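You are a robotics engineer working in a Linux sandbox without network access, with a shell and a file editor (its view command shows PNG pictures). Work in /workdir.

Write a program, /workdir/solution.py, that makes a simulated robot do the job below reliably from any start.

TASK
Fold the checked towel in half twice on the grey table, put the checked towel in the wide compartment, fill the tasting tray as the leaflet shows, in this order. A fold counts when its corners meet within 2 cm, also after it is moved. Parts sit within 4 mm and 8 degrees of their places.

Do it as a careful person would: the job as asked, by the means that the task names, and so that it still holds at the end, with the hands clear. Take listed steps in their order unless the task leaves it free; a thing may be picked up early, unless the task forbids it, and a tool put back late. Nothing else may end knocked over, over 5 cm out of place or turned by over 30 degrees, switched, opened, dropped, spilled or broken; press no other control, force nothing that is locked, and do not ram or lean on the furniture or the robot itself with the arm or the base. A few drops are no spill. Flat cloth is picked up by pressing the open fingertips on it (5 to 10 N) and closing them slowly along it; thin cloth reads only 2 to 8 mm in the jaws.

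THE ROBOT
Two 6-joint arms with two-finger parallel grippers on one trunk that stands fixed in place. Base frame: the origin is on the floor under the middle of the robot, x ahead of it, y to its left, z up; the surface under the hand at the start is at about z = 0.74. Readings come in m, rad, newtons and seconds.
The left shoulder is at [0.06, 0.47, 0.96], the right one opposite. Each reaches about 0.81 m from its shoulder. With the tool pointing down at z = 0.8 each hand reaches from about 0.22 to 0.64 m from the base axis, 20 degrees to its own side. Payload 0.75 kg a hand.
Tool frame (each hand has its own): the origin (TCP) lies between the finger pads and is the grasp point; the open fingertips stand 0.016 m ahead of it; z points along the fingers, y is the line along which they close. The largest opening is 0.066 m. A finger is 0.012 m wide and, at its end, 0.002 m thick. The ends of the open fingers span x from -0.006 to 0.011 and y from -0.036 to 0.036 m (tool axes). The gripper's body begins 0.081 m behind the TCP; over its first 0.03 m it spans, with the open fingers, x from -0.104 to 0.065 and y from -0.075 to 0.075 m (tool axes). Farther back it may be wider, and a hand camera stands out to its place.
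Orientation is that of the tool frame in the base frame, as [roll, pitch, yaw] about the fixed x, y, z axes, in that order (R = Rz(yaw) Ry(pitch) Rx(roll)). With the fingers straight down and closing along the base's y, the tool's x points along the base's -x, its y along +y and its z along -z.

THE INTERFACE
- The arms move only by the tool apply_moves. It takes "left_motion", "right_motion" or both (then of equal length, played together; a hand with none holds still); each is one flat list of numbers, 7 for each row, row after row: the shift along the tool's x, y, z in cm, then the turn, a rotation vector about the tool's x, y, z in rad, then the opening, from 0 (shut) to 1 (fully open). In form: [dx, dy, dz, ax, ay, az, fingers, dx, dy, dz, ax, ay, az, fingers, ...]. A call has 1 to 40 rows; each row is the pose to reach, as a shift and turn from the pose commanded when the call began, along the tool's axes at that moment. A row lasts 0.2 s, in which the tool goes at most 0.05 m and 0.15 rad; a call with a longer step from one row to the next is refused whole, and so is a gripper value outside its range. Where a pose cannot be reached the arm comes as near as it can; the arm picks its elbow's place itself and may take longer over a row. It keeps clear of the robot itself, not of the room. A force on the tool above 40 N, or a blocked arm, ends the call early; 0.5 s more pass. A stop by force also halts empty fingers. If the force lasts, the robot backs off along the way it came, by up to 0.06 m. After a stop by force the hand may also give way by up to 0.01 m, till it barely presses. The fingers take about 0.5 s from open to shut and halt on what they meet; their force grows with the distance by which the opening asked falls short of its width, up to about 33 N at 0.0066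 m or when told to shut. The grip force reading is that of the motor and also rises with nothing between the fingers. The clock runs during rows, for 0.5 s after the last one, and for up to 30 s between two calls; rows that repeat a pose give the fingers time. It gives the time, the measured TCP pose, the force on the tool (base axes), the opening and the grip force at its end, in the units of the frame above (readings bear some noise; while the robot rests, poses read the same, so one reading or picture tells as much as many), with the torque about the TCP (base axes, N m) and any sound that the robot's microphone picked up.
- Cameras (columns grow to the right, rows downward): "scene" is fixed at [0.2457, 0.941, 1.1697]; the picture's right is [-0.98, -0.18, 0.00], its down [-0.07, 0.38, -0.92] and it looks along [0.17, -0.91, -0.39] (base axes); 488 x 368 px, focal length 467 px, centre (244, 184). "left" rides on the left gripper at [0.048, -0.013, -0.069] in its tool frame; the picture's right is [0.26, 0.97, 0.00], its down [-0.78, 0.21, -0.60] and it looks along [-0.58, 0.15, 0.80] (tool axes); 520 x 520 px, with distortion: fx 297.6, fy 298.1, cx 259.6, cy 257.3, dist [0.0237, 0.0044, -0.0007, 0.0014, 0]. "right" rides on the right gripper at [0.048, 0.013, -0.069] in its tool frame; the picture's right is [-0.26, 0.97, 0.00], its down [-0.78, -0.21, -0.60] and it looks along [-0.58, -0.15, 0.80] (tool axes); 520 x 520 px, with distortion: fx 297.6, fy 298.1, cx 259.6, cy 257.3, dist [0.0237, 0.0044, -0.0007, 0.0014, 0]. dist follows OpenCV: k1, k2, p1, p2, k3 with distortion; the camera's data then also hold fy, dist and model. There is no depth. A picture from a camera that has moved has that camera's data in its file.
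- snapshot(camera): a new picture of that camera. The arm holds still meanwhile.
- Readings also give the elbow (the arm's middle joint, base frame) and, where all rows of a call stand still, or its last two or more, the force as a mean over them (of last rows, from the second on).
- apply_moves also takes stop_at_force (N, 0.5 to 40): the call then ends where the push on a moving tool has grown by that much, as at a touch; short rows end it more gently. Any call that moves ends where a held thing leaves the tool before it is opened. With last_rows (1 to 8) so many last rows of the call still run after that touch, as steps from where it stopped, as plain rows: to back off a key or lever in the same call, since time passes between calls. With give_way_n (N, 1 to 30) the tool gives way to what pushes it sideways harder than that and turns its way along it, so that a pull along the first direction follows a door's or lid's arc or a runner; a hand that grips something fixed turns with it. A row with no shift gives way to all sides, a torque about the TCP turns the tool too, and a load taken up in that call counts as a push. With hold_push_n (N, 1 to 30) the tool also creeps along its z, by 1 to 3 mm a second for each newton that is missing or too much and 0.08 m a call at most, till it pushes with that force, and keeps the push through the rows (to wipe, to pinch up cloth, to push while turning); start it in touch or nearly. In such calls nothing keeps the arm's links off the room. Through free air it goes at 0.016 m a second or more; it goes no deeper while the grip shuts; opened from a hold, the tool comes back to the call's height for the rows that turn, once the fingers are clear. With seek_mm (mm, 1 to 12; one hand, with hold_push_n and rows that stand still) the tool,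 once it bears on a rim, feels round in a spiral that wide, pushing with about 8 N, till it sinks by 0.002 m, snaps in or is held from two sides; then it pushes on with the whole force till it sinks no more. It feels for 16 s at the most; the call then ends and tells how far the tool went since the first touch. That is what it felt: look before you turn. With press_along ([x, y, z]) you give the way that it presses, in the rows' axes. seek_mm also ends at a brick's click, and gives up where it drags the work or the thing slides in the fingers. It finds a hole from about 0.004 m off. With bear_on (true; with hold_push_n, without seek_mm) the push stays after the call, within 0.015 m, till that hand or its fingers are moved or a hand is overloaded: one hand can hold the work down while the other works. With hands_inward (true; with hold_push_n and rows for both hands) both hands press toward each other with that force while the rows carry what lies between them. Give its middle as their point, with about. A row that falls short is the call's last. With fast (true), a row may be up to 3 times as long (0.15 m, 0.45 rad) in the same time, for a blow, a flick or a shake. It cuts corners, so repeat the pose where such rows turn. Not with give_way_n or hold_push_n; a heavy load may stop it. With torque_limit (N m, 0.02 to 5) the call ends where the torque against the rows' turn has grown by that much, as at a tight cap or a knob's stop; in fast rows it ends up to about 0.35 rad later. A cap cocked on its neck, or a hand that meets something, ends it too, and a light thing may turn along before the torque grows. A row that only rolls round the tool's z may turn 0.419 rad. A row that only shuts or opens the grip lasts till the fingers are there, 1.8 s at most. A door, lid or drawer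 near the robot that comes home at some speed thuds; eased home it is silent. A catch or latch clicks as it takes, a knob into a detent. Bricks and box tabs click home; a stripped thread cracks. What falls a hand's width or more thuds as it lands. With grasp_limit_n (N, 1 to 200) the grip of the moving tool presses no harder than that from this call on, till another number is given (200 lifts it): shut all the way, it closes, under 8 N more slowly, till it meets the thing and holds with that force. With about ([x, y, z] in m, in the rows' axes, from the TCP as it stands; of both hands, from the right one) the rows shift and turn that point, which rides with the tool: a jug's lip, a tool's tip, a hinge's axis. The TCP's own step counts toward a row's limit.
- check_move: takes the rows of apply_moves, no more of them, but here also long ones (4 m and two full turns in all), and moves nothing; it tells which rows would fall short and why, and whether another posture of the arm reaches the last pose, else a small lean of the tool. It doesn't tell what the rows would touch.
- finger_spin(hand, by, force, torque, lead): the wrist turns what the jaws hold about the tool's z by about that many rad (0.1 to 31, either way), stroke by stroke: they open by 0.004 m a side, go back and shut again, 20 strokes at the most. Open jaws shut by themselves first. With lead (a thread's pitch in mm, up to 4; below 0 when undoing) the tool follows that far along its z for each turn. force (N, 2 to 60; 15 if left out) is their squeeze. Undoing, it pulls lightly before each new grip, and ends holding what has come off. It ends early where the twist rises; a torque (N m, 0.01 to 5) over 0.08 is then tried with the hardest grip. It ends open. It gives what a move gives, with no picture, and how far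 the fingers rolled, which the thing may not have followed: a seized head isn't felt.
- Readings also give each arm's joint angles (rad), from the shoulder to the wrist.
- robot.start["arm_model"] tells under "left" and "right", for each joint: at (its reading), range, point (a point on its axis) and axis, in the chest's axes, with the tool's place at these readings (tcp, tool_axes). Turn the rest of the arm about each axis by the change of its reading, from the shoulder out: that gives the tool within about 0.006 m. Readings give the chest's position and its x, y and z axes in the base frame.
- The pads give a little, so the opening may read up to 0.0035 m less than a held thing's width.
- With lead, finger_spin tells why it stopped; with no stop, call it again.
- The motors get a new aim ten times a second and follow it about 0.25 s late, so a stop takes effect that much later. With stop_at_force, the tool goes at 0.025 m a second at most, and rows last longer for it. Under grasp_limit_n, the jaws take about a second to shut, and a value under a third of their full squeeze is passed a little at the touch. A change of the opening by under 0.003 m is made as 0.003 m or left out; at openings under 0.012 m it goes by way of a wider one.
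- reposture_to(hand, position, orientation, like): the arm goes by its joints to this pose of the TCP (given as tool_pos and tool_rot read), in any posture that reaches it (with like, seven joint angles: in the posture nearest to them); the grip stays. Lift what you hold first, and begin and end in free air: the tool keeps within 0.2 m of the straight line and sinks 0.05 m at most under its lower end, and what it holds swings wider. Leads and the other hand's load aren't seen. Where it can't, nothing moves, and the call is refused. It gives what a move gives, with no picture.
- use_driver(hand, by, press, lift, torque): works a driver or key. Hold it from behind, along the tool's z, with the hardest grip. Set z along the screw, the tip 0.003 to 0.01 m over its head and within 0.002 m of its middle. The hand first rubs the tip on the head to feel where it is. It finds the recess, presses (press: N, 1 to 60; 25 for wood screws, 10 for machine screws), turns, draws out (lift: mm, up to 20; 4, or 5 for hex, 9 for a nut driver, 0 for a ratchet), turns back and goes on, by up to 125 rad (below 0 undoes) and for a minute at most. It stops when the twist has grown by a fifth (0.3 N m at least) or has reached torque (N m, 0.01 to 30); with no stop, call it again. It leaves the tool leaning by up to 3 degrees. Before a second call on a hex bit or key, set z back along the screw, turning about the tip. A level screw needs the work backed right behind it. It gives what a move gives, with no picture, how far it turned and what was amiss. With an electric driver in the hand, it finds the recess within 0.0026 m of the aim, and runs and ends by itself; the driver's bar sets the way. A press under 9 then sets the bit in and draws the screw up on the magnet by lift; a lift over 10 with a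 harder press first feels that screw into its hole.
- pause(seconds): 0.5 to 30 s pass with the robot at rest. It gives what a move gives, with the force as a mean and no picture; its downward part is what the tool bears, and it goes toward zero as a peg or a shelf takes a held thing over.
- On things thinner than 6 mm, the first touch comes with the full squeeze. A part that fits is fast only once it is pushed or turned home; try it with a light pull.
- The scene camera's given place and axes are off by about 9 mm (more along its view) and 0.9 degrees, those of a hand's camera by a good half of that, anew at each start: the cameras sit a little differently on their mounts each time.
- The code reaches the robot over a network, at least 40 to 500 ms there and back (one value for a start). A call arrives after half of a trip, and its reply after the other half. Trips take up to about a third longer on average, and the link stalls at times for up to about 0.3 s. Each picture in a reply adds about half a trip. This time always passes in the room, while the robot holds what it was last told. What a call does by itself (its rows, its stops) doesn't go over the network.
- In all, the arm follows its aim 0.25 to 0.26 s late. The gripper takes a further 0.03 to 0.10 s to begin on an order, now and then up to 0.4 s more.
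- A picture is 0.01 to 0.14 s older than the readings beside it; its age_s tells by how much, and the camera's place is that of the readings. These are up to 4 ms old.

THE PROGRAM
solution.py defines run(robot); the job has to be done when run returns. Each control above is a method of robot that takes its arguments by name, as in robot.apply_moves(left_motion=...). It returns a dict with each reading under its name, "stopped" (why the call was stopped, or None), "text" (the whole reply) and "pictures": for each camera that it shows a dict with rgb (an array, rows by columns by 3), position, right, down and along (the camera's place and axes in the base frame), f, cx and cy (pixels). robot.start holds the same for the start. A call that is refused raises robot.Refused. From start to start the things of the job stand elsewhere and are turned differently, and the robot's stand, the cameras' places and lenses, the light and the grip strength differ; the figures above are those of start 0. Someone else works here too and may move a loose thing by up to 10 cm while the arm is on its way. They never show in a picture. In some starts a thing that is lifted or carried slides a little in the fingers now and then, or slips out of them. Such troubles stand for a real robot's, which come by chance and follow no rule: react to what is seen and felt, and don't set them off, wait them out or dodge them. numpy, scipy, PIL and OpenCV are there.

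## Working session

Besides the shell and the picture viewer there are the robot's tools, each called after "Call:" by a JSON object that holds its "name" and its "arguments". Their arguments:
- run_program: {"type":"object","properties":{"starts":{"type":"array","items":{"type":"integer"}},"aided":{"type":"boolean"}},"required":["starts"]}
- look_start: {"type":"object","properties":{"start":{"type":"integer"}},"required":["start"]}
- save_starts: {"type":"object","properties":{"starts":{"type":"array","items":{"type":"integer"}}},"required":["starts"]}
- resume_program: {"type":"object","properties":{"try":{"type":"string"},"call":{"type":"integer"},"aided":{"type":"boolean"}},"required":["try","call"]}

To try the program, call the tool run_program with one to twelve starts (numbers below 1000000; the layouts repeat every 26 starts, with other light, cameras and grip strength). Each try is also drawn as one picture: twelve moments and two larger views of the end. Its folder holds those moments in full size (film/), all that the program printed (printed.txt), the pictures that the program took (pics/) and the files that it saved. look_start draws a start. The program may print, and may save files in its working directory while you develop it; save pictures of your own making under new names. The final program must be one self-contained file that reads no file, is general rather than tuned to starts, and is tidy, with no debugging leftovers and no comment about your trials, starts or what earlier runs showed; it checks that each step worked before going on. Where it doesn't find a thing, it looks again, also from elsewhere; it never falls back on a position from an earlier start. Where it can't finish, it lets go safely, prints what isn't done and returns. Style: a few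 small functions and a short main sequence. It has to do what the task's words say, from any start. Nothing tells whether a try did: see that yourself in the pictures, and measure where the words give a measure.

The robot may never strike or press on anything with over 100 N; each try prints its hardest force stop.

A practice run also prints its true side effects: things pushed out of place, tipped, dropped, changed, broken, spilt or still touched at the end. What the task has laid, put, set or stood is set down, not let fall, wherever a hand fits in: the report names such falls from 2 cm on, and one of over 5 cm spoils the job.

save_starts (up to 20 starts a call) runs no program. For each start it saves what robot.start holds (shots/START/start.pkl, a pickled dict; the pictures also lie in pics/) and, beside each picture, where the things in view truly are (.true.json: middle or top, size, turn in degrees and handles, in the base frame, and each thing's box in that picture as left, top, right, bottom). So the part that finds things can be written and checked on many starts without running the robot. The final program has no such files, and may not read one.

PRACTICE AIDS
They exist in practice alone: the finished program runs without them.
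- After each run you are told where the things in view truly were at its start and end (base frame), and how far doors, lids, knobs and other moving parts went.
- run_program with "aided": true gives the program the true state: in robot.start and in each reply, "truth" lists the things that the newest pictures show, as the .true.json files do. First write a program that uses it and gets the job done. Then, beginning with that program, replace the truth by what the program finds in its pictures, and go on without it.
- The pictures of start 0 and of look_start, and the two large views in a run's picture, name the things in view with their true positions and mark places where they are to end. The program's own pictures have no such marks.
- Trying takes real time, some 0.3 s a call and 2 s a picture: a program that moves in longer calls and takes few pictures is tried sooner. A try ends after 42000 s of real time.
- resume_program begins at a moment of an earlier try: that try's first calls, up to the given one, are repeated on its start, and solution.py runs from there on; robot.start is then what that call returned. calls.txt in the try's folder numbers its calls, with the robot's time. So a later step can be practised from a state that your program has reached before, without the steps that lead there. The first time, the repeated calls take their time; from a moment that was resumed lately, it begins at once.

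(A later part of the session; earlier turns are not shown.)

View /workdir/dev/m.png

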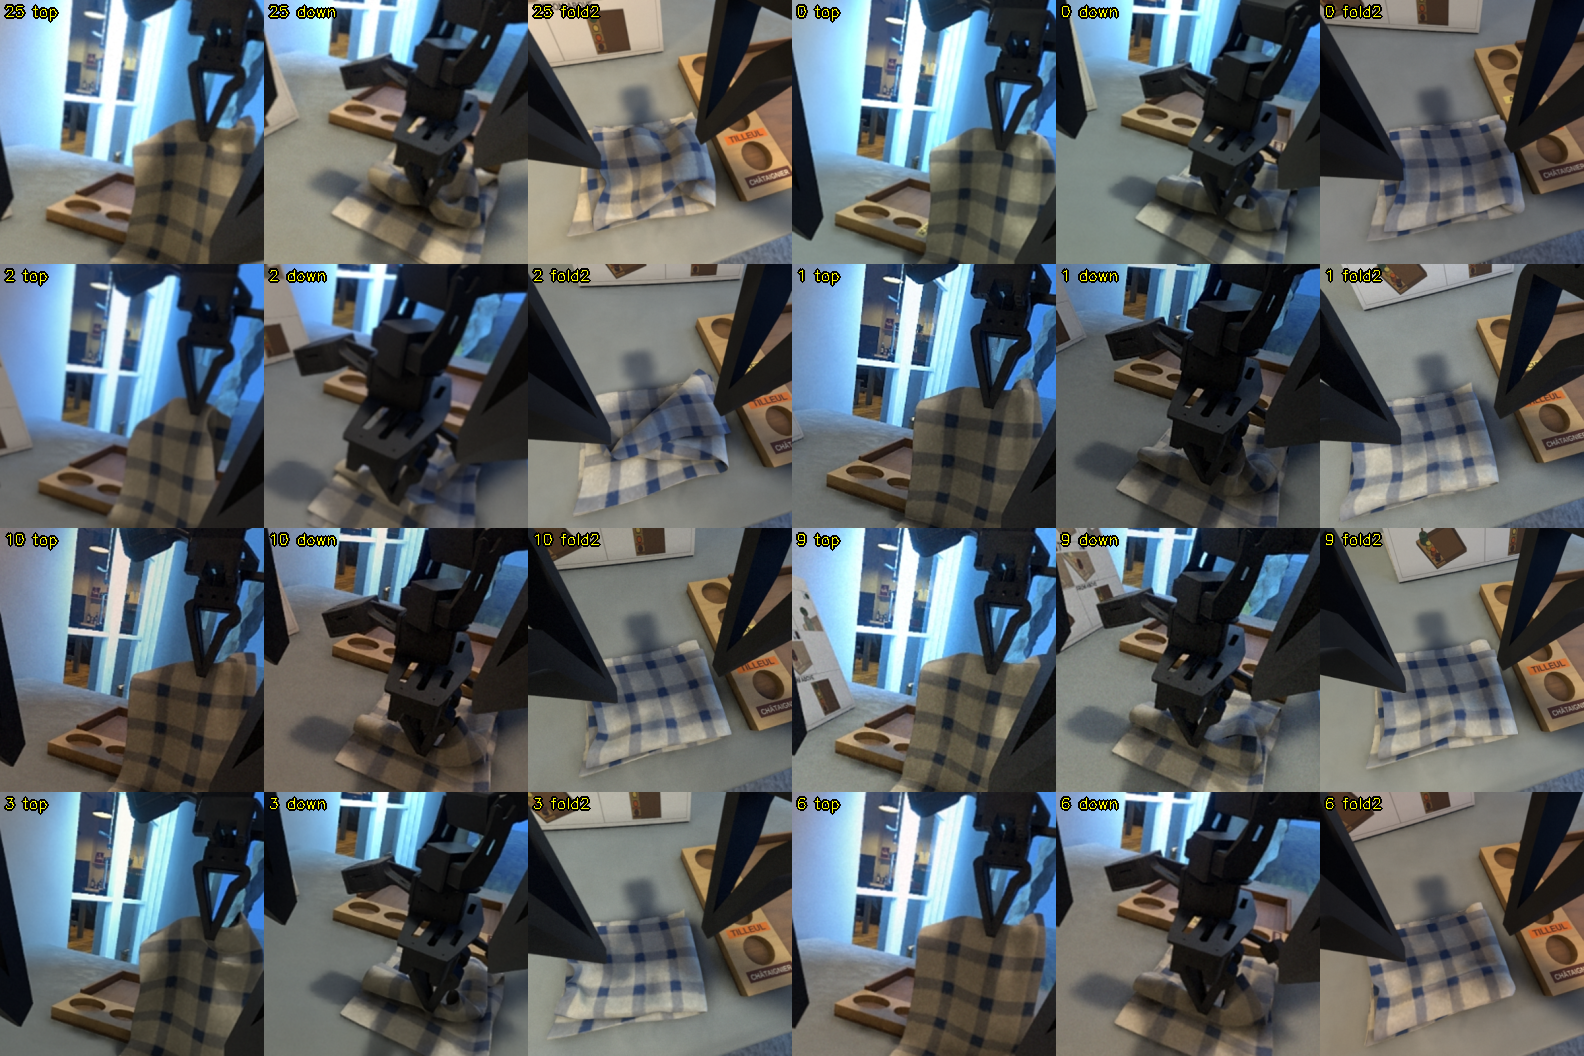

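```bash
cd /workdir; ls; ls dev dev/parts; wc -l dev/parts/*.py
```

```text
__pycache__
dev
pics
runs
shots
solution.py
start0
dev:
ba_finger.pkl
ba_finger.py
ba_tray.pkl
ba_tray.py
bias23.py
build.sh
cal1.py
cal2.py
cal3.py
cal4.py
cal5.py
calall.py
chk21.py
col0.py
col1.py
col2.py
dbg20.py
dbg21.py
dry10.py
dry11.py
dry12.py
dry14.py
dry21.py
dry22.py
dry24.py
dry25.py
dry7.py
dry9.py
edge0.py
fake.py
fits.py
fr.py
fr2.py
fric.pkl
fric.py
fric2.py
fric3.py
fric4.py
fric5.py
g1.py
geo.py
handshape.py
kin0.py
lat0.py
lat1.py
lat2.py
lat3.py
lib.py
lid23.py
loc0.py
m.png
meet0.py
meet1.py
mkid.py
mkstate.py
mkviews.py
mont.py
parts
prof0.py
reach7.py
rep.sh
rep2.py
replay.py
roll.py
show.py
sim
stale.py
stale2.py
tagpics.py
tray0.py
truth.py
views.pkl
vis0.py
vw.py
zoomparts.py

dev/parts:
base0.py
cloth0.py
cloth1.py
cloth2.py
cloth3.py
cloth4.py
cloth5.py
cloth6.py
devcloth.py
devlog.py
exp1.py
exp10.py
exp11.py
exp12.py
exp13.py
exp14.py
exp15.py
exp16.py
exp2.py
exp21.py
exp22.py
exp23.py
exp24.py
exp25.py
exp3.py
exp4.py
exp5.py
exp6.py
exp7.py
exp8.py
exp9.py
ids.py
p1_arm.py
p1b_play.py
p2_view.py
p3_towel.py
p4_survey.py
p5_checks.py
p5b_cloth.py
p5c_fold.py
p6_parts.py
p7_tray.py
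p8_hands.py
p9_fill.py
state.py
    57 dev/parts/base0.py
    38 dev/parts/cloth0.py
    62 dev/parts/cloth1.py
    84 dev/parts/cloth2.py
    77 dev/parts/cloth3.py
    79 dev/parts/cloth4.py
    81 dev/parts/cloth5.py
    95 dev/parts/cloth6.py
    15 dev/parts/devcloth.py
    41 dev/parts/devlog.py
    23 dev/parts/exp1.py
    74 dev/parts/exp10.py
    58 dev/parts/exp11.py
    97 dev/parts/exp12.py
    68 dev/parts/exp13.py
    87 dev/parts/exp14.py
    85 dev/parts/exp15.py
    83 dev/parts/exp16.py
    37 dev/parts/exp2.py
    34 dev/parts/exp21.py
    12 dev/parts/exp22.py
    21 dev/parts/exp23.py
    84 dev/parts/exp24.py
    12 dev/parts/exp25.py
    25 dev/parts/exp3.py
    40 dev/parts/exp4.py
    77 dev/parts/exp5.py
    34 dev/parts/exp6.py
    48 dev/parts/exp7.py
    27 dev/parts/exp8.py
    46 dev/parts/exp9.py
     4 dev/parts/ids.py
   242 dev/parts/p1_arm.py
    87 dev/parts/p1b_play.py
   290 dev/parts/p2_view.py
    50 dev/parts/p3_towel.py
    27 dev/parts/p4_survey.py
    48 dev/parts/p5_checks.py
   114 dev/parts/p5b_cloth.py
   140 dev/parts/p5c_fold.py
   133 dev/parts/p6_parts.py
    60 dev/parts/p7_tray.py
   209 dev/parts/p8_hands.py
   223 dev/parts/p9_fill.py
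    10 dev/parts/state.py
  3338 total
```

```bash
cd /workdir/dev; cat parts/p5b_cloth.py parts/p5c_fold.py
```

```text
# ---------------------------------------------------------------- handling cloth

# Places on the table are complex numbers x + iy here, and so are directions.
CLOSING = np.linspace(1, 0, 15)           # a pinch shuts in these steps


def over(spot, height):
    return at_height(spot, TABLE + height)


def degrees(way):
    return float(np.angle(way, deg=True))


def leaned(lean):
    """The turn that leans an upright hand by abs(lean) degrees in the direction of `lean`."""
    return turn(np.radians(np.cross(UP, at_height(complex(lean), 0))))


def top_pinch(spot, heading, opening):
    """Poses and openings that pinch up the top layer at a spot."""
    return [pose(aim(0, heading), over(spot, 0.001), TIP)] * len(CLOSING), opening * CLOSING


def edge_pinch(edge, out, overlap, high, opening, lean, ahead=0.0):
    """Poses and openings that take all layers at an edge which faces `out`.

    The outer finger slides along the table; the inner one stays `overlap` inside the edge and `high` above the table.
    """
    path = []
    for k, width in enumerate(opening * CLOSING * JAWS):
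        roll = np.arcsin(min(high / max(width, 1e-6), np.sin(np.radians(lean))))
        outer = edge + out * (width * np.cos(roll) - overlap - ahead * min(k / 3, 1))
        rot = leaned(out * np.degrees(roll)) @ aim(0, degrees(out * 1j))
        path.append(pose(rot, over(outer, 0.0005), TIP + [0, np.sign(rot[:, 1] @ at_height(out, 0)) * width / 2, 0]))
    return path, opening * CLOSING


def braced(arm, goal):
    """The pose leaned outwards by as much as the wrist gives when the fingers press on the table."""
    tips = place(goal, TIP)
    return pose(leaned(0.92 * np.exp(1j * np.angle(flat(tips - arm.points[1])))) @ goal[:3, :3], tips, TIP)


def press(arms, rows, force, paths=None):
    down = [round(float(v), 3) for v in -arms[0].goal[2, :3]]
    rub({arm: [arm.opening] * rows for arm in arms}, paths, hold_push_n=force, press_along=down)


def pinch(plans, force):
    """Press the open fingertips on the cloth and shut them along it. Gives the poses in which the hands hold it."""
    paths = {arm: [braced(arm, goal) for goal in path] for arm, (path, _) in plans.items()}
    move({arm: shifted(path[0], 0.022 * UP) for arm, path in paths.items()},
         {arm: openings[0] for arm, (_, openings) in plans.items()}, within=0.002)
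    move({arm: path[0] for arm, path in paths.items()}, step=0.005, free=False)
    press(list(plans), 6, force)
    trace("pressed", *[arm.tip - place(path[0], TIP) for arm, path in paths.items()])
    if rub({arm: np.r_[openings[1:], 0, 0] for arm, (_, openings) in plans.items()},
           {arm: path[1:] for arm, path in paths.items()})["stopped"]:
        rub({arm: np.r_[np.linspace(arm.width / JAWS, 0, 4)[1:], 0, 0, 0] for arm in plans})
    trace("pinch", *[arm.tip - place(path[-1], TIP) for arm, path in paths.items()], [arm.width for arm in plans])
    return {arm: path[-1] for arm, (path, _) in plans.items()}


def holds_cloth(arms):
    return all(arm.width > 0.001 for arm in arms)


def middle_of(grips):
    return np.mean([flat(place(grip, TIP)) for grip in grips.values()])


def carry(grips, stations, step=0.012, give=-1):
    """Take the hands' middle through stations of place, height, turn and lean; they lean towards `give` to reach them."""
    paths = {arm: [arm.goal] for arm in grips}
    for spot, height, yaw, lean in stations:
        for more in range(0, 45, 2):
            frame = pose(leaned(lean + more * give) @ turn(np.radians(yaw) * UP), over(spot, height), over(middle_of(grips), 0))
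            if all(arm.reaches(frame @ grip) for arm, grip in grips.items()):
                break
        count = max(rows_needed(paths[arm][-1], frame @ grip, step) for arm, grip in grips.items())
        for arm, grip in grips.items():
            paths[arm] += between(paths[arm][-1], frame @ grip, count)
    if play({arm: path[1:] + path[-1:] for arm, path in paths.items()})["stopped"] or not holds_cloth(grips):
        raise Failed("the towel is not in the fingers")


def release(arms, opening):
    rub({arm: np.linspace(0, opening, 4)[1:] for arm in arms})
    move({arm: shifted(arm.goal, 0.05 * UP) for arm in arms}, step=0.015)


def shed(arm, way):
    """Let go while moving on, so that the rear finger strokes the held hem flat."""
    start, lean = flat(place(arm.goal, TIP)), np.degrees(np.arcsin(-arm.goal[:3, 2] @ at_height(way, 0)))
    path, shares = [], np.linspace(0, 1, 11)[1:]
    openings = 0.45 * np.minimum(1, 2 * shares)
    for t, opening in zip(shares, openings):
        for more in range(0, 40, 2):
            goal = pose(leaned(way * ((lean + 5) * (1 - t) ** 2 - 5 - more)) @ aim(0, degrees(way) - 90),
                        over(start + 0.05 * t * way, max(0.014 - 0.012 * t, 0.010)), TIP - [0, opening * JAWS / 2, 0])
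            if arm.reaches(shifted(goal, at_height(0.005 * way, 0.01))):
                break
        path.append(goal)
    play({arm: path}, {arm: openings})
    move({arm: shifted(arm.goal, at_height(-0.004 * way, 0.035))}, step=0.02)


def gaze(arm, target, far, tilt, heading):
    """A pose from which the hand's camera looks at the target."""
    rot = aim(tilt, heading)
    return arm.nearest(pose(rot, target - far * rot @ [-np.sin(0.3), 0, np.cos(0.3)], arm.mount[:3, 3]))


# ---------------------------------------------------------------- folding the towel

HALF = 0.147              # width of the towel when it is folded once
PACK = -0.072 - 0.097j    # middle of the twice folded towel, from its corners
HANGING = np.array([[1, 0, 0], [0, 0, -1], [0, 1, 0.0]])      # the plane in which the lifted strip hangs
P = dict(open1=.72, bias=(-.002, -.002), inset1=(.025, .023), inset=.084, high=.0036, lean=20, aim=.006, off=.014,
         spine=(.032, .005, .78, 22, .006), lift=.06, probe=None)


def fold_once(arms, sheet, tray):
    """Lift the towel by both ends of its middle line and lay it down with the fold towards the robot."""
    spots = [sheet(TOWEL / 2 + P['bias'][arm.side < 0] + arm.side * (0.2 - P['inset1'][arm.side < 0]) * 1j) for arm in arms]
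    yaw = degrees((spots[0] - spots[1]) / 1j)
    plans = {arm: top_pinch(spot, yaw - 90 * arm.side, P['open1']) for arm, spot in zip(arms, spots)}
    move({arm: arm.nearest(shifted(path[0], 0.07 * UP)) for arm, (path, _) in plans.items()}, dict.fromkeys(arms, P['open1']))
    grips = pinch(plans, 7)
    fold = tray.real - 0.135 + 1j * max(0, tray.imag + 0.391)
    carry(grips, [(middle_of(grips), 0.05, 0, 0)] +
          [(fold + ahead, height, -yaw, 0) for ahead, height in ((0.225, 0.165), (0.195, 0.12), (0.11, 0.05), (0.012, 0.01))])
    release(arms, 0.35)
    trace("fold1")
    return fold


def find_strip(arms, fold):
    """The far right corner of the once folded towel, and the way from its fold to its hems."""
    move({arm: arm.nearest(pose(aim(-10, -30 * arm.side), over(fold + 0.05 + 0.15j * arm.side, 0.16))) for arm in arms},
         dict.fromkeys(arms, 1))
    corner, way, share = find_checks([arm.look() for arm in arms], fold + HALF - 0.2j, 1, (0, -0.145 + 0.15j), -0.043 + 0.007j, 0.746)
    trace("see", 1, corner, way, share)
    return corner, way


def fold_again(arms, corner, way, tray):
    """Take the strip's right end over to its left end. Gives the place of the corners, and the way they point."""
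    left, right = arms
    inset, goal_y = P['inset'], max(tray.imag + 0.37, 0)
    end = corner - inset * way
    plan = edge_pinch(end, -1j * way, 0.052, P['high'], 0.95, 15)
    move({right: shifted(plan[0][0], 0.04 * UP), left: gaze(left, over(end.real + 0.015 + (goal_y - 0.07) * 1j, 0.035), 0.28, 35, -80)},
         {left: 1, right: 0.95})
    grips = as_held(pinch({right: plan}, 5))
    start, yaw = middle_of(grips), -degrees(way)
    line = start.real + goal_y * 1j
    carry(grips, [(start + 0.01j, 0.06, yaw, 0), (start - 0.02j, 0.19, yaw, 0), (line - 0.26j, 0.19, yaw, 0),
                  (line - 0.2j, 0.17, yaw, 15j)], 0.02)
    view = left.look()
    trace("top")
    corner, way, share = find_checks([view], line + inset, 1, (0, -0.145 - 0.13j), -0.043 - 0.043j, 0.746, 0.04)
    trace("see", 2, corner, way, share)
    held, slant, share = find_checks([view], inset + 0.04j, 1, (-inset + 0.04 - 0.045j, -inset - 0.04 - 0.1j), -0.043 - 0.007j,
                                     0, 0.024, 6, pose(HANGING, right.tip))
    trace("hang", np.array([held.real, held.imag]), degrees(slant), float(share))
    held = held - inset * (slant - 1) if share > 0.6 else inset + 0.036j
    held -= 0.05j * (held.imag > 0.054)
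    move({left: shifted(left.goal, np.array([0, 0.07, 0.02]))})
    goal, yaw, lean = corner + (P['aim'] - held - P['off'] * 1j) * way, yaw + degrees(way), P['lean'] * 1j
    carry(grips, [(goal - 0.085j * way, 0.095, yaw, lean), (goal - 0.026j * way, 0.04, yaw, lean)], give=-1j)
    carry(grips, [(goal, 0.014, yaw, lean)], give=-1j)
    left.look()
    trace("down", right.tip - over(goal, .014))
    shed(right, 1j * way)
    return corner, way


def as_held(grips):
    """The grips, moved along the table to where the fingertips have got to."""
    return {arm: shifted(grip, at(arm.tip - place(grip, TIP), 0)) for arm, grip in grips.items()}


def find_pack(arm, corner, way, z=0.751):
    """The top corner of the twice folded towel and the way from its first fold to its hems, near these."""
    move({arm: arm.nearest(pose(aim(-12, 0), over(corner + way * PACK - 0.02, 0.16)))}, {arm: 1})
    corner, way, share = find_checks([arm.look()], corner, way, (0, -0.145 - 0.18j), -0.007 - 0.007j, z, 0.024, 15)
    trace("see", 0, corner, way, share)
    if share < 0.4:
        raise Failed("the folded towel is not where it was laid")
    return corner, way


def turn_pack(arm, corner, way, goal):
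    """Press on the folded towel and slide it round, until its first fold faces the tray."""
    start, by = corner + way * PACK, 90 - degrees(way)
    on = lambda tilt, t: pose(aim(tilt, by * t), over(start + (goal - start) * t + 0.02j * np.sin(np.pi * t), 0.007), TIP)
    tilt = next((tilt for tilt in range(0, 39, 3)
                 if all(arm.reaches(shifted(on(tilt, t), np.array([0, 0.01, 0.033]))) for t in (0, 0.5, 1))), 39)
    move({arm: shifted(on(tilt, 0), 0.04 * UP)}, {arm: 1})
    move({arm: on(tilt, 0)}, step=0.006, free=False)
    press([arm], 4, 5)
    press([arm], 16, 5, {arm: [on(tilt, t) for t in np.linspace(0, 1, 17)[1:]]})
    move({arm: shifted(arm.tool, 0.04 * UP)}, step=0.015)
    return goal - 1j * PACK, 1j


def take_pack(arm, corner, way, how):
    plan = edge_pinch(corner + way * (-HALF + 1j * PACK.imag), -way, *how)
    move({arm: arm.nearest(shifted(plan[0][0], 0.05 * UP))}, {arm: plan[1][0]})
    grips = as_held(pinch({arm: plan}, 4))
    carry(grips, [(middle_of(grips) + 0.012 * way, 0.035, 0, 0)], 0.015)
    arm.look()
    return grips


def stow(arm, corner, way, tray):
    """Draw the folded towel by its first fold into the wide compartment."""
    if P['probe']:
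        try:
            grips = take_pack(arm, corner, way, P['probe']); trace("probe")
            carry(grips, [(middle_of(grips) - .01j, .02, 0, 0), (middle_of(grips) - .01j, .01, 0, 0)], 0.015)
        except Failed: pass
        release([arm], .45)
        corner, way = find_pack(arm, corner - .005j, way); trace("laid")
    grips = take_pack(arm, corner, way, P['spine'])
    trace("lift")
    start, yaw, middle = middle_of(grips), 90 - degrees(way), tray - 0.041j
    carry(grips, [(start - 0.02j, P['lift'], 0, 0), (middle + 0.02j, P['lift'], yaw, 0)], 0.015)
    trace("over")
    carry(grips, [(middle - 0.03j, 0.06, yaw, 0), (middle - 0.07j, 0.03, yaw, 0), (middle - 0.07j, 0.022, yaw, 0)], 0.015)
    trace("in")
    release([arm], 0.45)
    find_pack(arm, middle - 1j * PACK, 1j, 0.759)
    trace("end")


def put_away_towel(arms):
    left, right = arms
    sheet, views = survey_towel(arms)
    tray = find_tray([view for view in views if view.arm is right])
    trace("calib", arms, sheet)
    middle = flat(tray[:3, 3])
    corner, way = find_strip(arms, fold_once(arms, sheet, middle))
    corner, way = find_pack(right, *fold_again(arms, corner, way, middle))
    trace("fold2")
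    move({left: gaze(left, over(middle + 0.25j, 0.02), 0.36, 45, -80)})
    corner, way = find_pack(right, *turn_pack(right, corner, way, middle + 0.288j))
    trace("twisted")
    stow(right, corner, way, middle)
    return tray
```

```bash
cd /workdir/dev; cat parts/p1_arm.py parts/p1b_play.py
```

```text
import cv2
import numpy as np
from scipy import ndimage
from scipy.spatial.transform import Rotation

TABLE = 0.740
JAWS = 0.066                              # largest opening
TIP = np.array([0.0036, 0.0, 0.0159])     # middle of the fingertips, in the tool frame
UP = np.array([0.0, 0.0, 1.0])
JOINTS = [0, 1, 3, 4, 5, 6]               # the readings that belong to real joints
SLACK = np.array([0.04, 0.37, 0.36, 0.15, 0.15, 0.12])     # degrees by which friction holds a joint behind its command
SAG = np.array([0, 0.33, 0.39, 0, 0.05, 0])                # and by which its weight takes it off besides


class Failed(Exception):
    """A step did not work out."""


# ---------------------------------------------------------------- geometry

def norm(v):
    return np.linalg.norm(v, axis=-1)


def unit(v):
    return v / np.maximum(norm(v), 1e-12)[..., None]


def turn(vector):
    return cv2.Rodrigues(np.asarray(vector, float))[0]


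def angle_of(rot):
    return Rotation.from_matrix(rot).as_rotvec()


def at(xy, z):
    return np.array([xy[0], xy[1], z])


def pose(rot, origin, point=(0, 0, 0)):
    """The 4x4 pose with this orientation whose own `point` lies at `origin`."""
    matrix = np.eye(4)
    matrix[:3, :3] = rot
    matrix[:3, 3] = origin - rot @ np.asarray(point, float)
    return matrix


def place(frame, points):
    return np.asarray(points, float) @ frame[:3, :3].T + frame[:3, 3]


def shifted(frame, by):
    return pose(frame[:3, :3], frame[:3, 3] + by)


def upright(foot, heading=0.0):
    return pose(turn(np.radians(heading) * UP), foot)


def nudge(six):
    return pose(turn(six[:3]), six[3:])


def aim(tilt=0.0, heading=0.0, spin=0.0):
    """Fingers down, leaning `tilt` degrees towards `heading`, then spun about their own axis."""
    lean = Rotation.from_euler("ZY", [heading, -tilt], degrees=True).as_matrix()
    return lean @ np.diag([-1.0, 1.0, -1.0]) @ turn(np.radians(spin) * UP)


def between(start, end, count):
    spin = angle_of(start[:3, :3].T @ end[:3, :3])
    return [pose(start[:3, :3] @ turn(spin * t), start[:3, 3] * (1 - t) + end[:3, 3] * t)
            for t in np.arange(1, count + 1) / count]


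def distance(one, other):
    """How far two poses are apart, with a turn counted at the end of a 10 cm lever."""
    return max(norm(one[:3, 3] - other[:3, 3]), 0.1 * norm(angle_of(one[:3, :3].T @ other[:3, :3])))


def flat(points):
    """x and y as complex numbers."""
    return points[..., 0] + 1j * points[..., 1]


def at_height(places, z):
    return np.stack([np.real(places), np.imag(places), np.full(np.shape(places), z)], -1)


def best_fit(residuals, count, rounds):
    """Robust least squares, with residuals in units of their noise and the numbers in units of their spread."""
    numbers = np.zeros(count)
    for k in range(rounds):
        now = residuals(numbers)
        slopes = np.array([residuals(numbers + step) - now for step in 1e-4 * np.eye(count)]).T * 1e4
        weights = 1 / (1 + (now / max(2.0, 30 * 0.4 ** k)) ** 2)
        numbers -= np.linalg.solve(slopes.T @ (slopes * weights[:, None]) + np.eye(count),
                                   slopes.T @ (now * weights) + numbers)
    return numbers, residuals(numbers)


def rows_needed(start, end, step, swing=0.12):
    spin = norm(angle_of(start[:3, :3].T @ end[:3, :3]))
    return int(max(norm(end[:3, 3] - start[:3, 3]) / step, spin / min(swing, 6 * step))) + 1


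# ---------------------------------------------------------------- arms

class Arm:
    """One arm. Poses given to it and taken from it are true ones, corrected by its calibration."""

    def __init__(self, robot, name, both):
        self.robot, self.name, self.both = robot, name, both
        self.side = 1 if name == "left" else -1
        model, chest = robot.start["arm_model"][name], np.array(robot.start["chest position"])
        self.zero, self.limits = np.array(model["at"])[JOINTS], np.array(model["range"])[JOINTS]
        self.points = np.array(model["point"])[JOINTS] + chest
        self.axes = unit(np.array(model["axis"])[JOINTS])
        self.home = pose(turn(angle_of(np.array(model["tool_axes"]).T)), model["tcp"] + chest)
        self.offsets = np.zeros(6)        # true minus read joint angles
        self.read(robot.start)
        self.mount = np.linalg.inv(self.reading) @ camera_pose(robot.start["pictures"][name])
        self.remount = np.eye(4)          # true camera in the frame of the stated one
        self.grey = 0j                    # the tint that grey has in its camera
        self.opening = 1.0
        self.load = self.grip = None      # the part that it holds, and that part's pose in the tool frame
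        self.heading = np.zeros(6)        # the way each joint last went
        self.command, self.goal = self.joints + self.lead(self.joints), self.tool

    def read(self, reply):
        get = lambda what: reply[f"{self.name}_{what}"]
        self.reading = pose(Rotation.from_euler("xyz", get("tool_rot")).as_matrix(), np.array(get("tool_pos")))
        self.joints = self.solve(self.reading, np.array(get("joint angles"))[JOINTS])
        self.width, self.squeeze = get("grip_width"), get("gripper_force")
        self.force = np.array(get("contact_force"))

    def sync(self):
        """Take the place where the arm stands as the one that is commanded."""
        self.command, self.goal = self.joints.copy(), self.tool

    def forward(self, joints):
        """Tool pose and Jacobian at these joint angles."""
        frame, axes, points = np.eye(4), [], []
        for axis, point, change in zip(self.axes, self.points, joints - self.zero):
            axes.append(frame[:3, :3] @ axis)
            points.append(place(frame, point))
            frame = frame @ pose(turn(axis * change), point, point)
        frame = frame @ self.home
        return frame, np.vstack([np.cross(axes, frame[:3, 3] - points).T, np.transpose(axes)])

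    def solve(self, goal, joints):
        """Joint angles nearest to `joints` that give the pose, or come closest to it."""
        for _ in range(25):
            frame, jacobian = self.forward(joints)
            error = np.r_[goal[:3, 3] - frame[:3, 3], angle_of(goal[:3, :3] @ frame[:3, :3].T)]
            if norm(error) < 2e-5:
                break
            step = np.linalg.solve(jacobian.T @ jacobian + 1e-5 * np.eye(6), jacobian.T @ error)
            joints = joints + step * min(1.0, 0.4 / max(abs(step).max(), 1e-9))
        return joints

    def posture(self, goal, near=np.zeros(6)):
        """True joint angles for the pose, with the wrist little twisted and like `near`; None if out of reach."""
        wrist = place(goal, [0, 0, -0.2]) - self.points[1]
        if norm(wrist) > 0.601:
            return None
        joints = self.solve(goal, np.array([np.arctan2(wrist[1], wrist[0]) * self.axes[0, 2], 0.5, 1.2, 0, 1.2, 0]))
        if distance(self.forward(joints)[0], goal) > 1e-3:
            return None
        both = (np.array([joints, joints * [1, 1, 1, 1, -1, 1] + [0, 0, 0, np.pi, 0, np.pi]]) + np.pi) % (2 * np.pi) - np.pi
        within = [j for j in both if np.all(abs(j - self.offsets - self.limits.mean(1)) < np.ptp(self.limits, axis=1) / 2 - 0.012)]
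        return min(within, key=lambda j: abs(j - near)[3:5].sum() + abs(j[3]) / 2, default=None)

    def reaches(self, goal, bend=0.0):
        """Whether the pose lies within reach, with the wrist bent by so many degrees at least."""
        joints = self.posture(goal)
        return joints is not None and abs(joints[3]) < 2.3 and abs(np.degrees(joints[4])) >= bend

    def nearest(self, goal):
        """The pose, drawn in towards the shoulder as far as it takes to reach it."""
        inward = unit(at(self.points[1] - goal[:3, 3], 0))
        for by in np.arange(0, 0.3, 0.01):
            if self.reaches(shifted(goal, by * inward)):
                return shifted(goal, by * inward)
        raise Failed(f"the {self.name} arm cannot reach a pose")

    def correction(self, joints, offsets):
        """What turns a pose read at these joint angles into the true one."""
        return self.forward(joints + offsets)[0] @ np.linalg.inv(self.forward(joints)[0])

    @property
    def tool(self):
        return self.forward(self.joints + self.offsets)[0]

    @property
    def tip(self):
        return place(self.tool, TIP)

    def line(self, *goals, step=0.04):
        """Poses from the last goal along straight lines through these."""
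        path = [self.goal]
        for goal in goals:
            path += between(path[-1], goal, rows_needed(path[-1], goal, step))
        return path[1:]

    def swing(self, *goals, step=0.035):
        """Joint angles from the present ones evenly through those of these poses, which spares the wrist a flip."""
        path = [self.solve(self.goal, self.joints + self.offsets)]
        for goal in goals:
            end = self.posture(goal, path[-1])
            if end is None:
                raise Failed(f"the {self.name} arm cannot reach a pose")
            count = max(rows_needed(self.forward(path[-1])[0], goal, step), int(abs(end - path[-1]).max() / 0.2))
            path += list(np.linspace(path[-1], end, count + 1)[1:])
        return path[1:]

    def lead(self, joints):
        """How far the command has to lie from these joint angles; the shoulder lags more the farther it reaches."""
        shoulder, elbow = abs(self.forward(joints)[1][2, 1:3])
        burden = (5 * shoulder - 4 * elbow) * np.eye(6)[1]
        return np.radians((SLACK + 0.33 * burden) * self.heading - SAG - 0.66 * burden)

    def commands(self, path):
        """Joint commands for a path of poses or joint angles."""
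        joints, out = self.joints + self.offsets, []
        for goal in path:
            wanted = goal if goal.ndim == 1 else self.solve(goal, joints)
            if goal.ndim == 2 and distance(self.forward(wanted)[0], goal) > 0.002:
                raise Failed(f"the {self.name} arm cannot reach a pose")
            moving = abs(wanted - joints) > 0.0012
            self.heading = np.where(moving, np.sign(wanted - joints), self.heading)
            out.append(wanted - self.offsets + self.lead(wanted))
            joints = wanted
        return np.clip(out, self.limits[:, 0] + 0.002, self.limits[:, 1] - 0.002)

    def rows(self, commands, openings):
        back = np.linalg.inv(self.forward(self.command)[0])
        return as_rows([back @ self.forward(joints)[0] for joints in commands], openings)

    def look(self):
        return View(self.robot.snapshot(camera=self.name)["pictures"][self.name], self)


def both_arms(robot):
    arms = []
    arms += [Arm(robot, name, arms) for name in ("left", "right")]
    return arms


def as_rows(frames, openings):
    return [round(float(v), 5) for frame, opening in zip(frames, np.clip(openings, 0, 1))
            for v in (*100 * frame[:3, 3], *angle_of(frame[:3, :3]), opening)]


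def evened(tables):
    """The arms' tables of joint commands and openings, with rows put in wherever a step is too long."""
    frames = [[arm.forward(row[:6])[0] for row in table] for arm, table in tables.items()]
    parts = np.max([[rows_needed(one, other, 0.043, 0.13) for one, other in zip(f, f[1:])] for f in frames], 0)
    if parts.max() == 1:
        return {arm: table[1:] for arm, table in tables.items()}
    times = np.concatenate([[0]] + [k + np.arange(1, count + 1) / count for k, count in enumerate(parts)])
    return evened({arm: np.transpose([np.interp(times, range(len(table)), column) for column in table.T])
                   for arm, table in tables.items()})


def send(rows, **options):
    """Play each arm's rows, and take up the readings."""
    arms = next(iter(rows)).both
    try:
        reply = arms[0].robot.apply_moves(**{f"{arm.name}_motion": numbers for arm, numbers in rows.items()}, **options)
    except arms[0].robot.Refused as refusal:
        raise Failed(str(refusal))
    for arm in arms:
        arm.read(reply)
    return {"stopped": reply["stopped"] or ("the robot is in its own way" if "robot's body" in reply["text"] else None)}


def play(paths, openings=None, free=True, **options):
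    """Move one or both arms along their paths; `openings` gives an arm's opening at the end, or for each row.

    `free` tells that the arms end in free air, where what they lag can be put down to friction alone.
    """
    count, tables = max(len(path) for path in paths.values()), {}
    for arm, path in paths.items():
        wanted = (openings or {}).get(arm, arm.opening)
        grips = np.linspace(arm.opening, wanted, count + 1)[1:] if np.isscalar(wanted) else np.array(wanted)
        commands = arm.commands(path + path[-1:] * (count - len(path)))
        tables[arm] = np.vstack([np.r_[arm.command, arm.opening], np.c_[commands, np.clip(grips, 0, 1)]])
    tables = evened(tables)
    for first in range(0, len(tables[arm]), 40):
        parts = {arm: table[first:first + 40] for arm, table in tables.items()}
        reply = send({arm: arm.rows(part[:, :6], part[:, 6]) for arm, part in parts.items()}, **options)
        for arm, part in parts.items():
            arm.goal, arm.command, arm.opening = paths[arm][-1], part[-1, :6], float(part[-1, 6])
        if reply["stopped"]:
            for arm in paths:
                arm.sync()
            return reply
    for arm in paths if free else ():
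        arm.command = arm.joints + arm.lead(arm.joints)
    return reply


def move(goals, openings=None, step=0.04, within=None, **options):
    """Take the arms to their poses together along straight lines, and correct until they are `within` so much."""
    count = max(rows_needed(arm.goal, goal, step) for arm, goal in goals.items())
    reply = play({arm: between(arm.goal, goal, count) + [goal] for arm, goal in goals.items()}, openings, **options)
    for _ in range(4 if within else 0):
        astray = {arm: [goal] * 2 for arm, goal in goals.items() if distance(arm.tool, goal) > within}
        if reply["stopped"] or not astray:
            break
        reply = play(astray)
    return reply


def rub(openings, paths=None, **options):
    """Rows for arms that bear on something: an opening for each row, and poses that keep the present push."""
    rows = {}
    for arm, grips in openings.items():
        path = (paths or {}).get(arm, [arm.goal])
        frames = [np.linalg.inv(arm.goal) @ path[min(k, len(path) - 1)] for k in range(len(grips))]
        rows[arm] = as_rows(frames, grips)
        arm.command = arm.solve(arm.forward(arm.command)[0] @ frames[-1], arm.command)
        arm.goal, arm.opening = arm.goal @ frames[-1], float(np.clip(grips[-1], 0, 1))
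    reply = send(rows, **options)
    for arm in openings if reply["stopped"] else ():
        arm.sync()
    return reply
```

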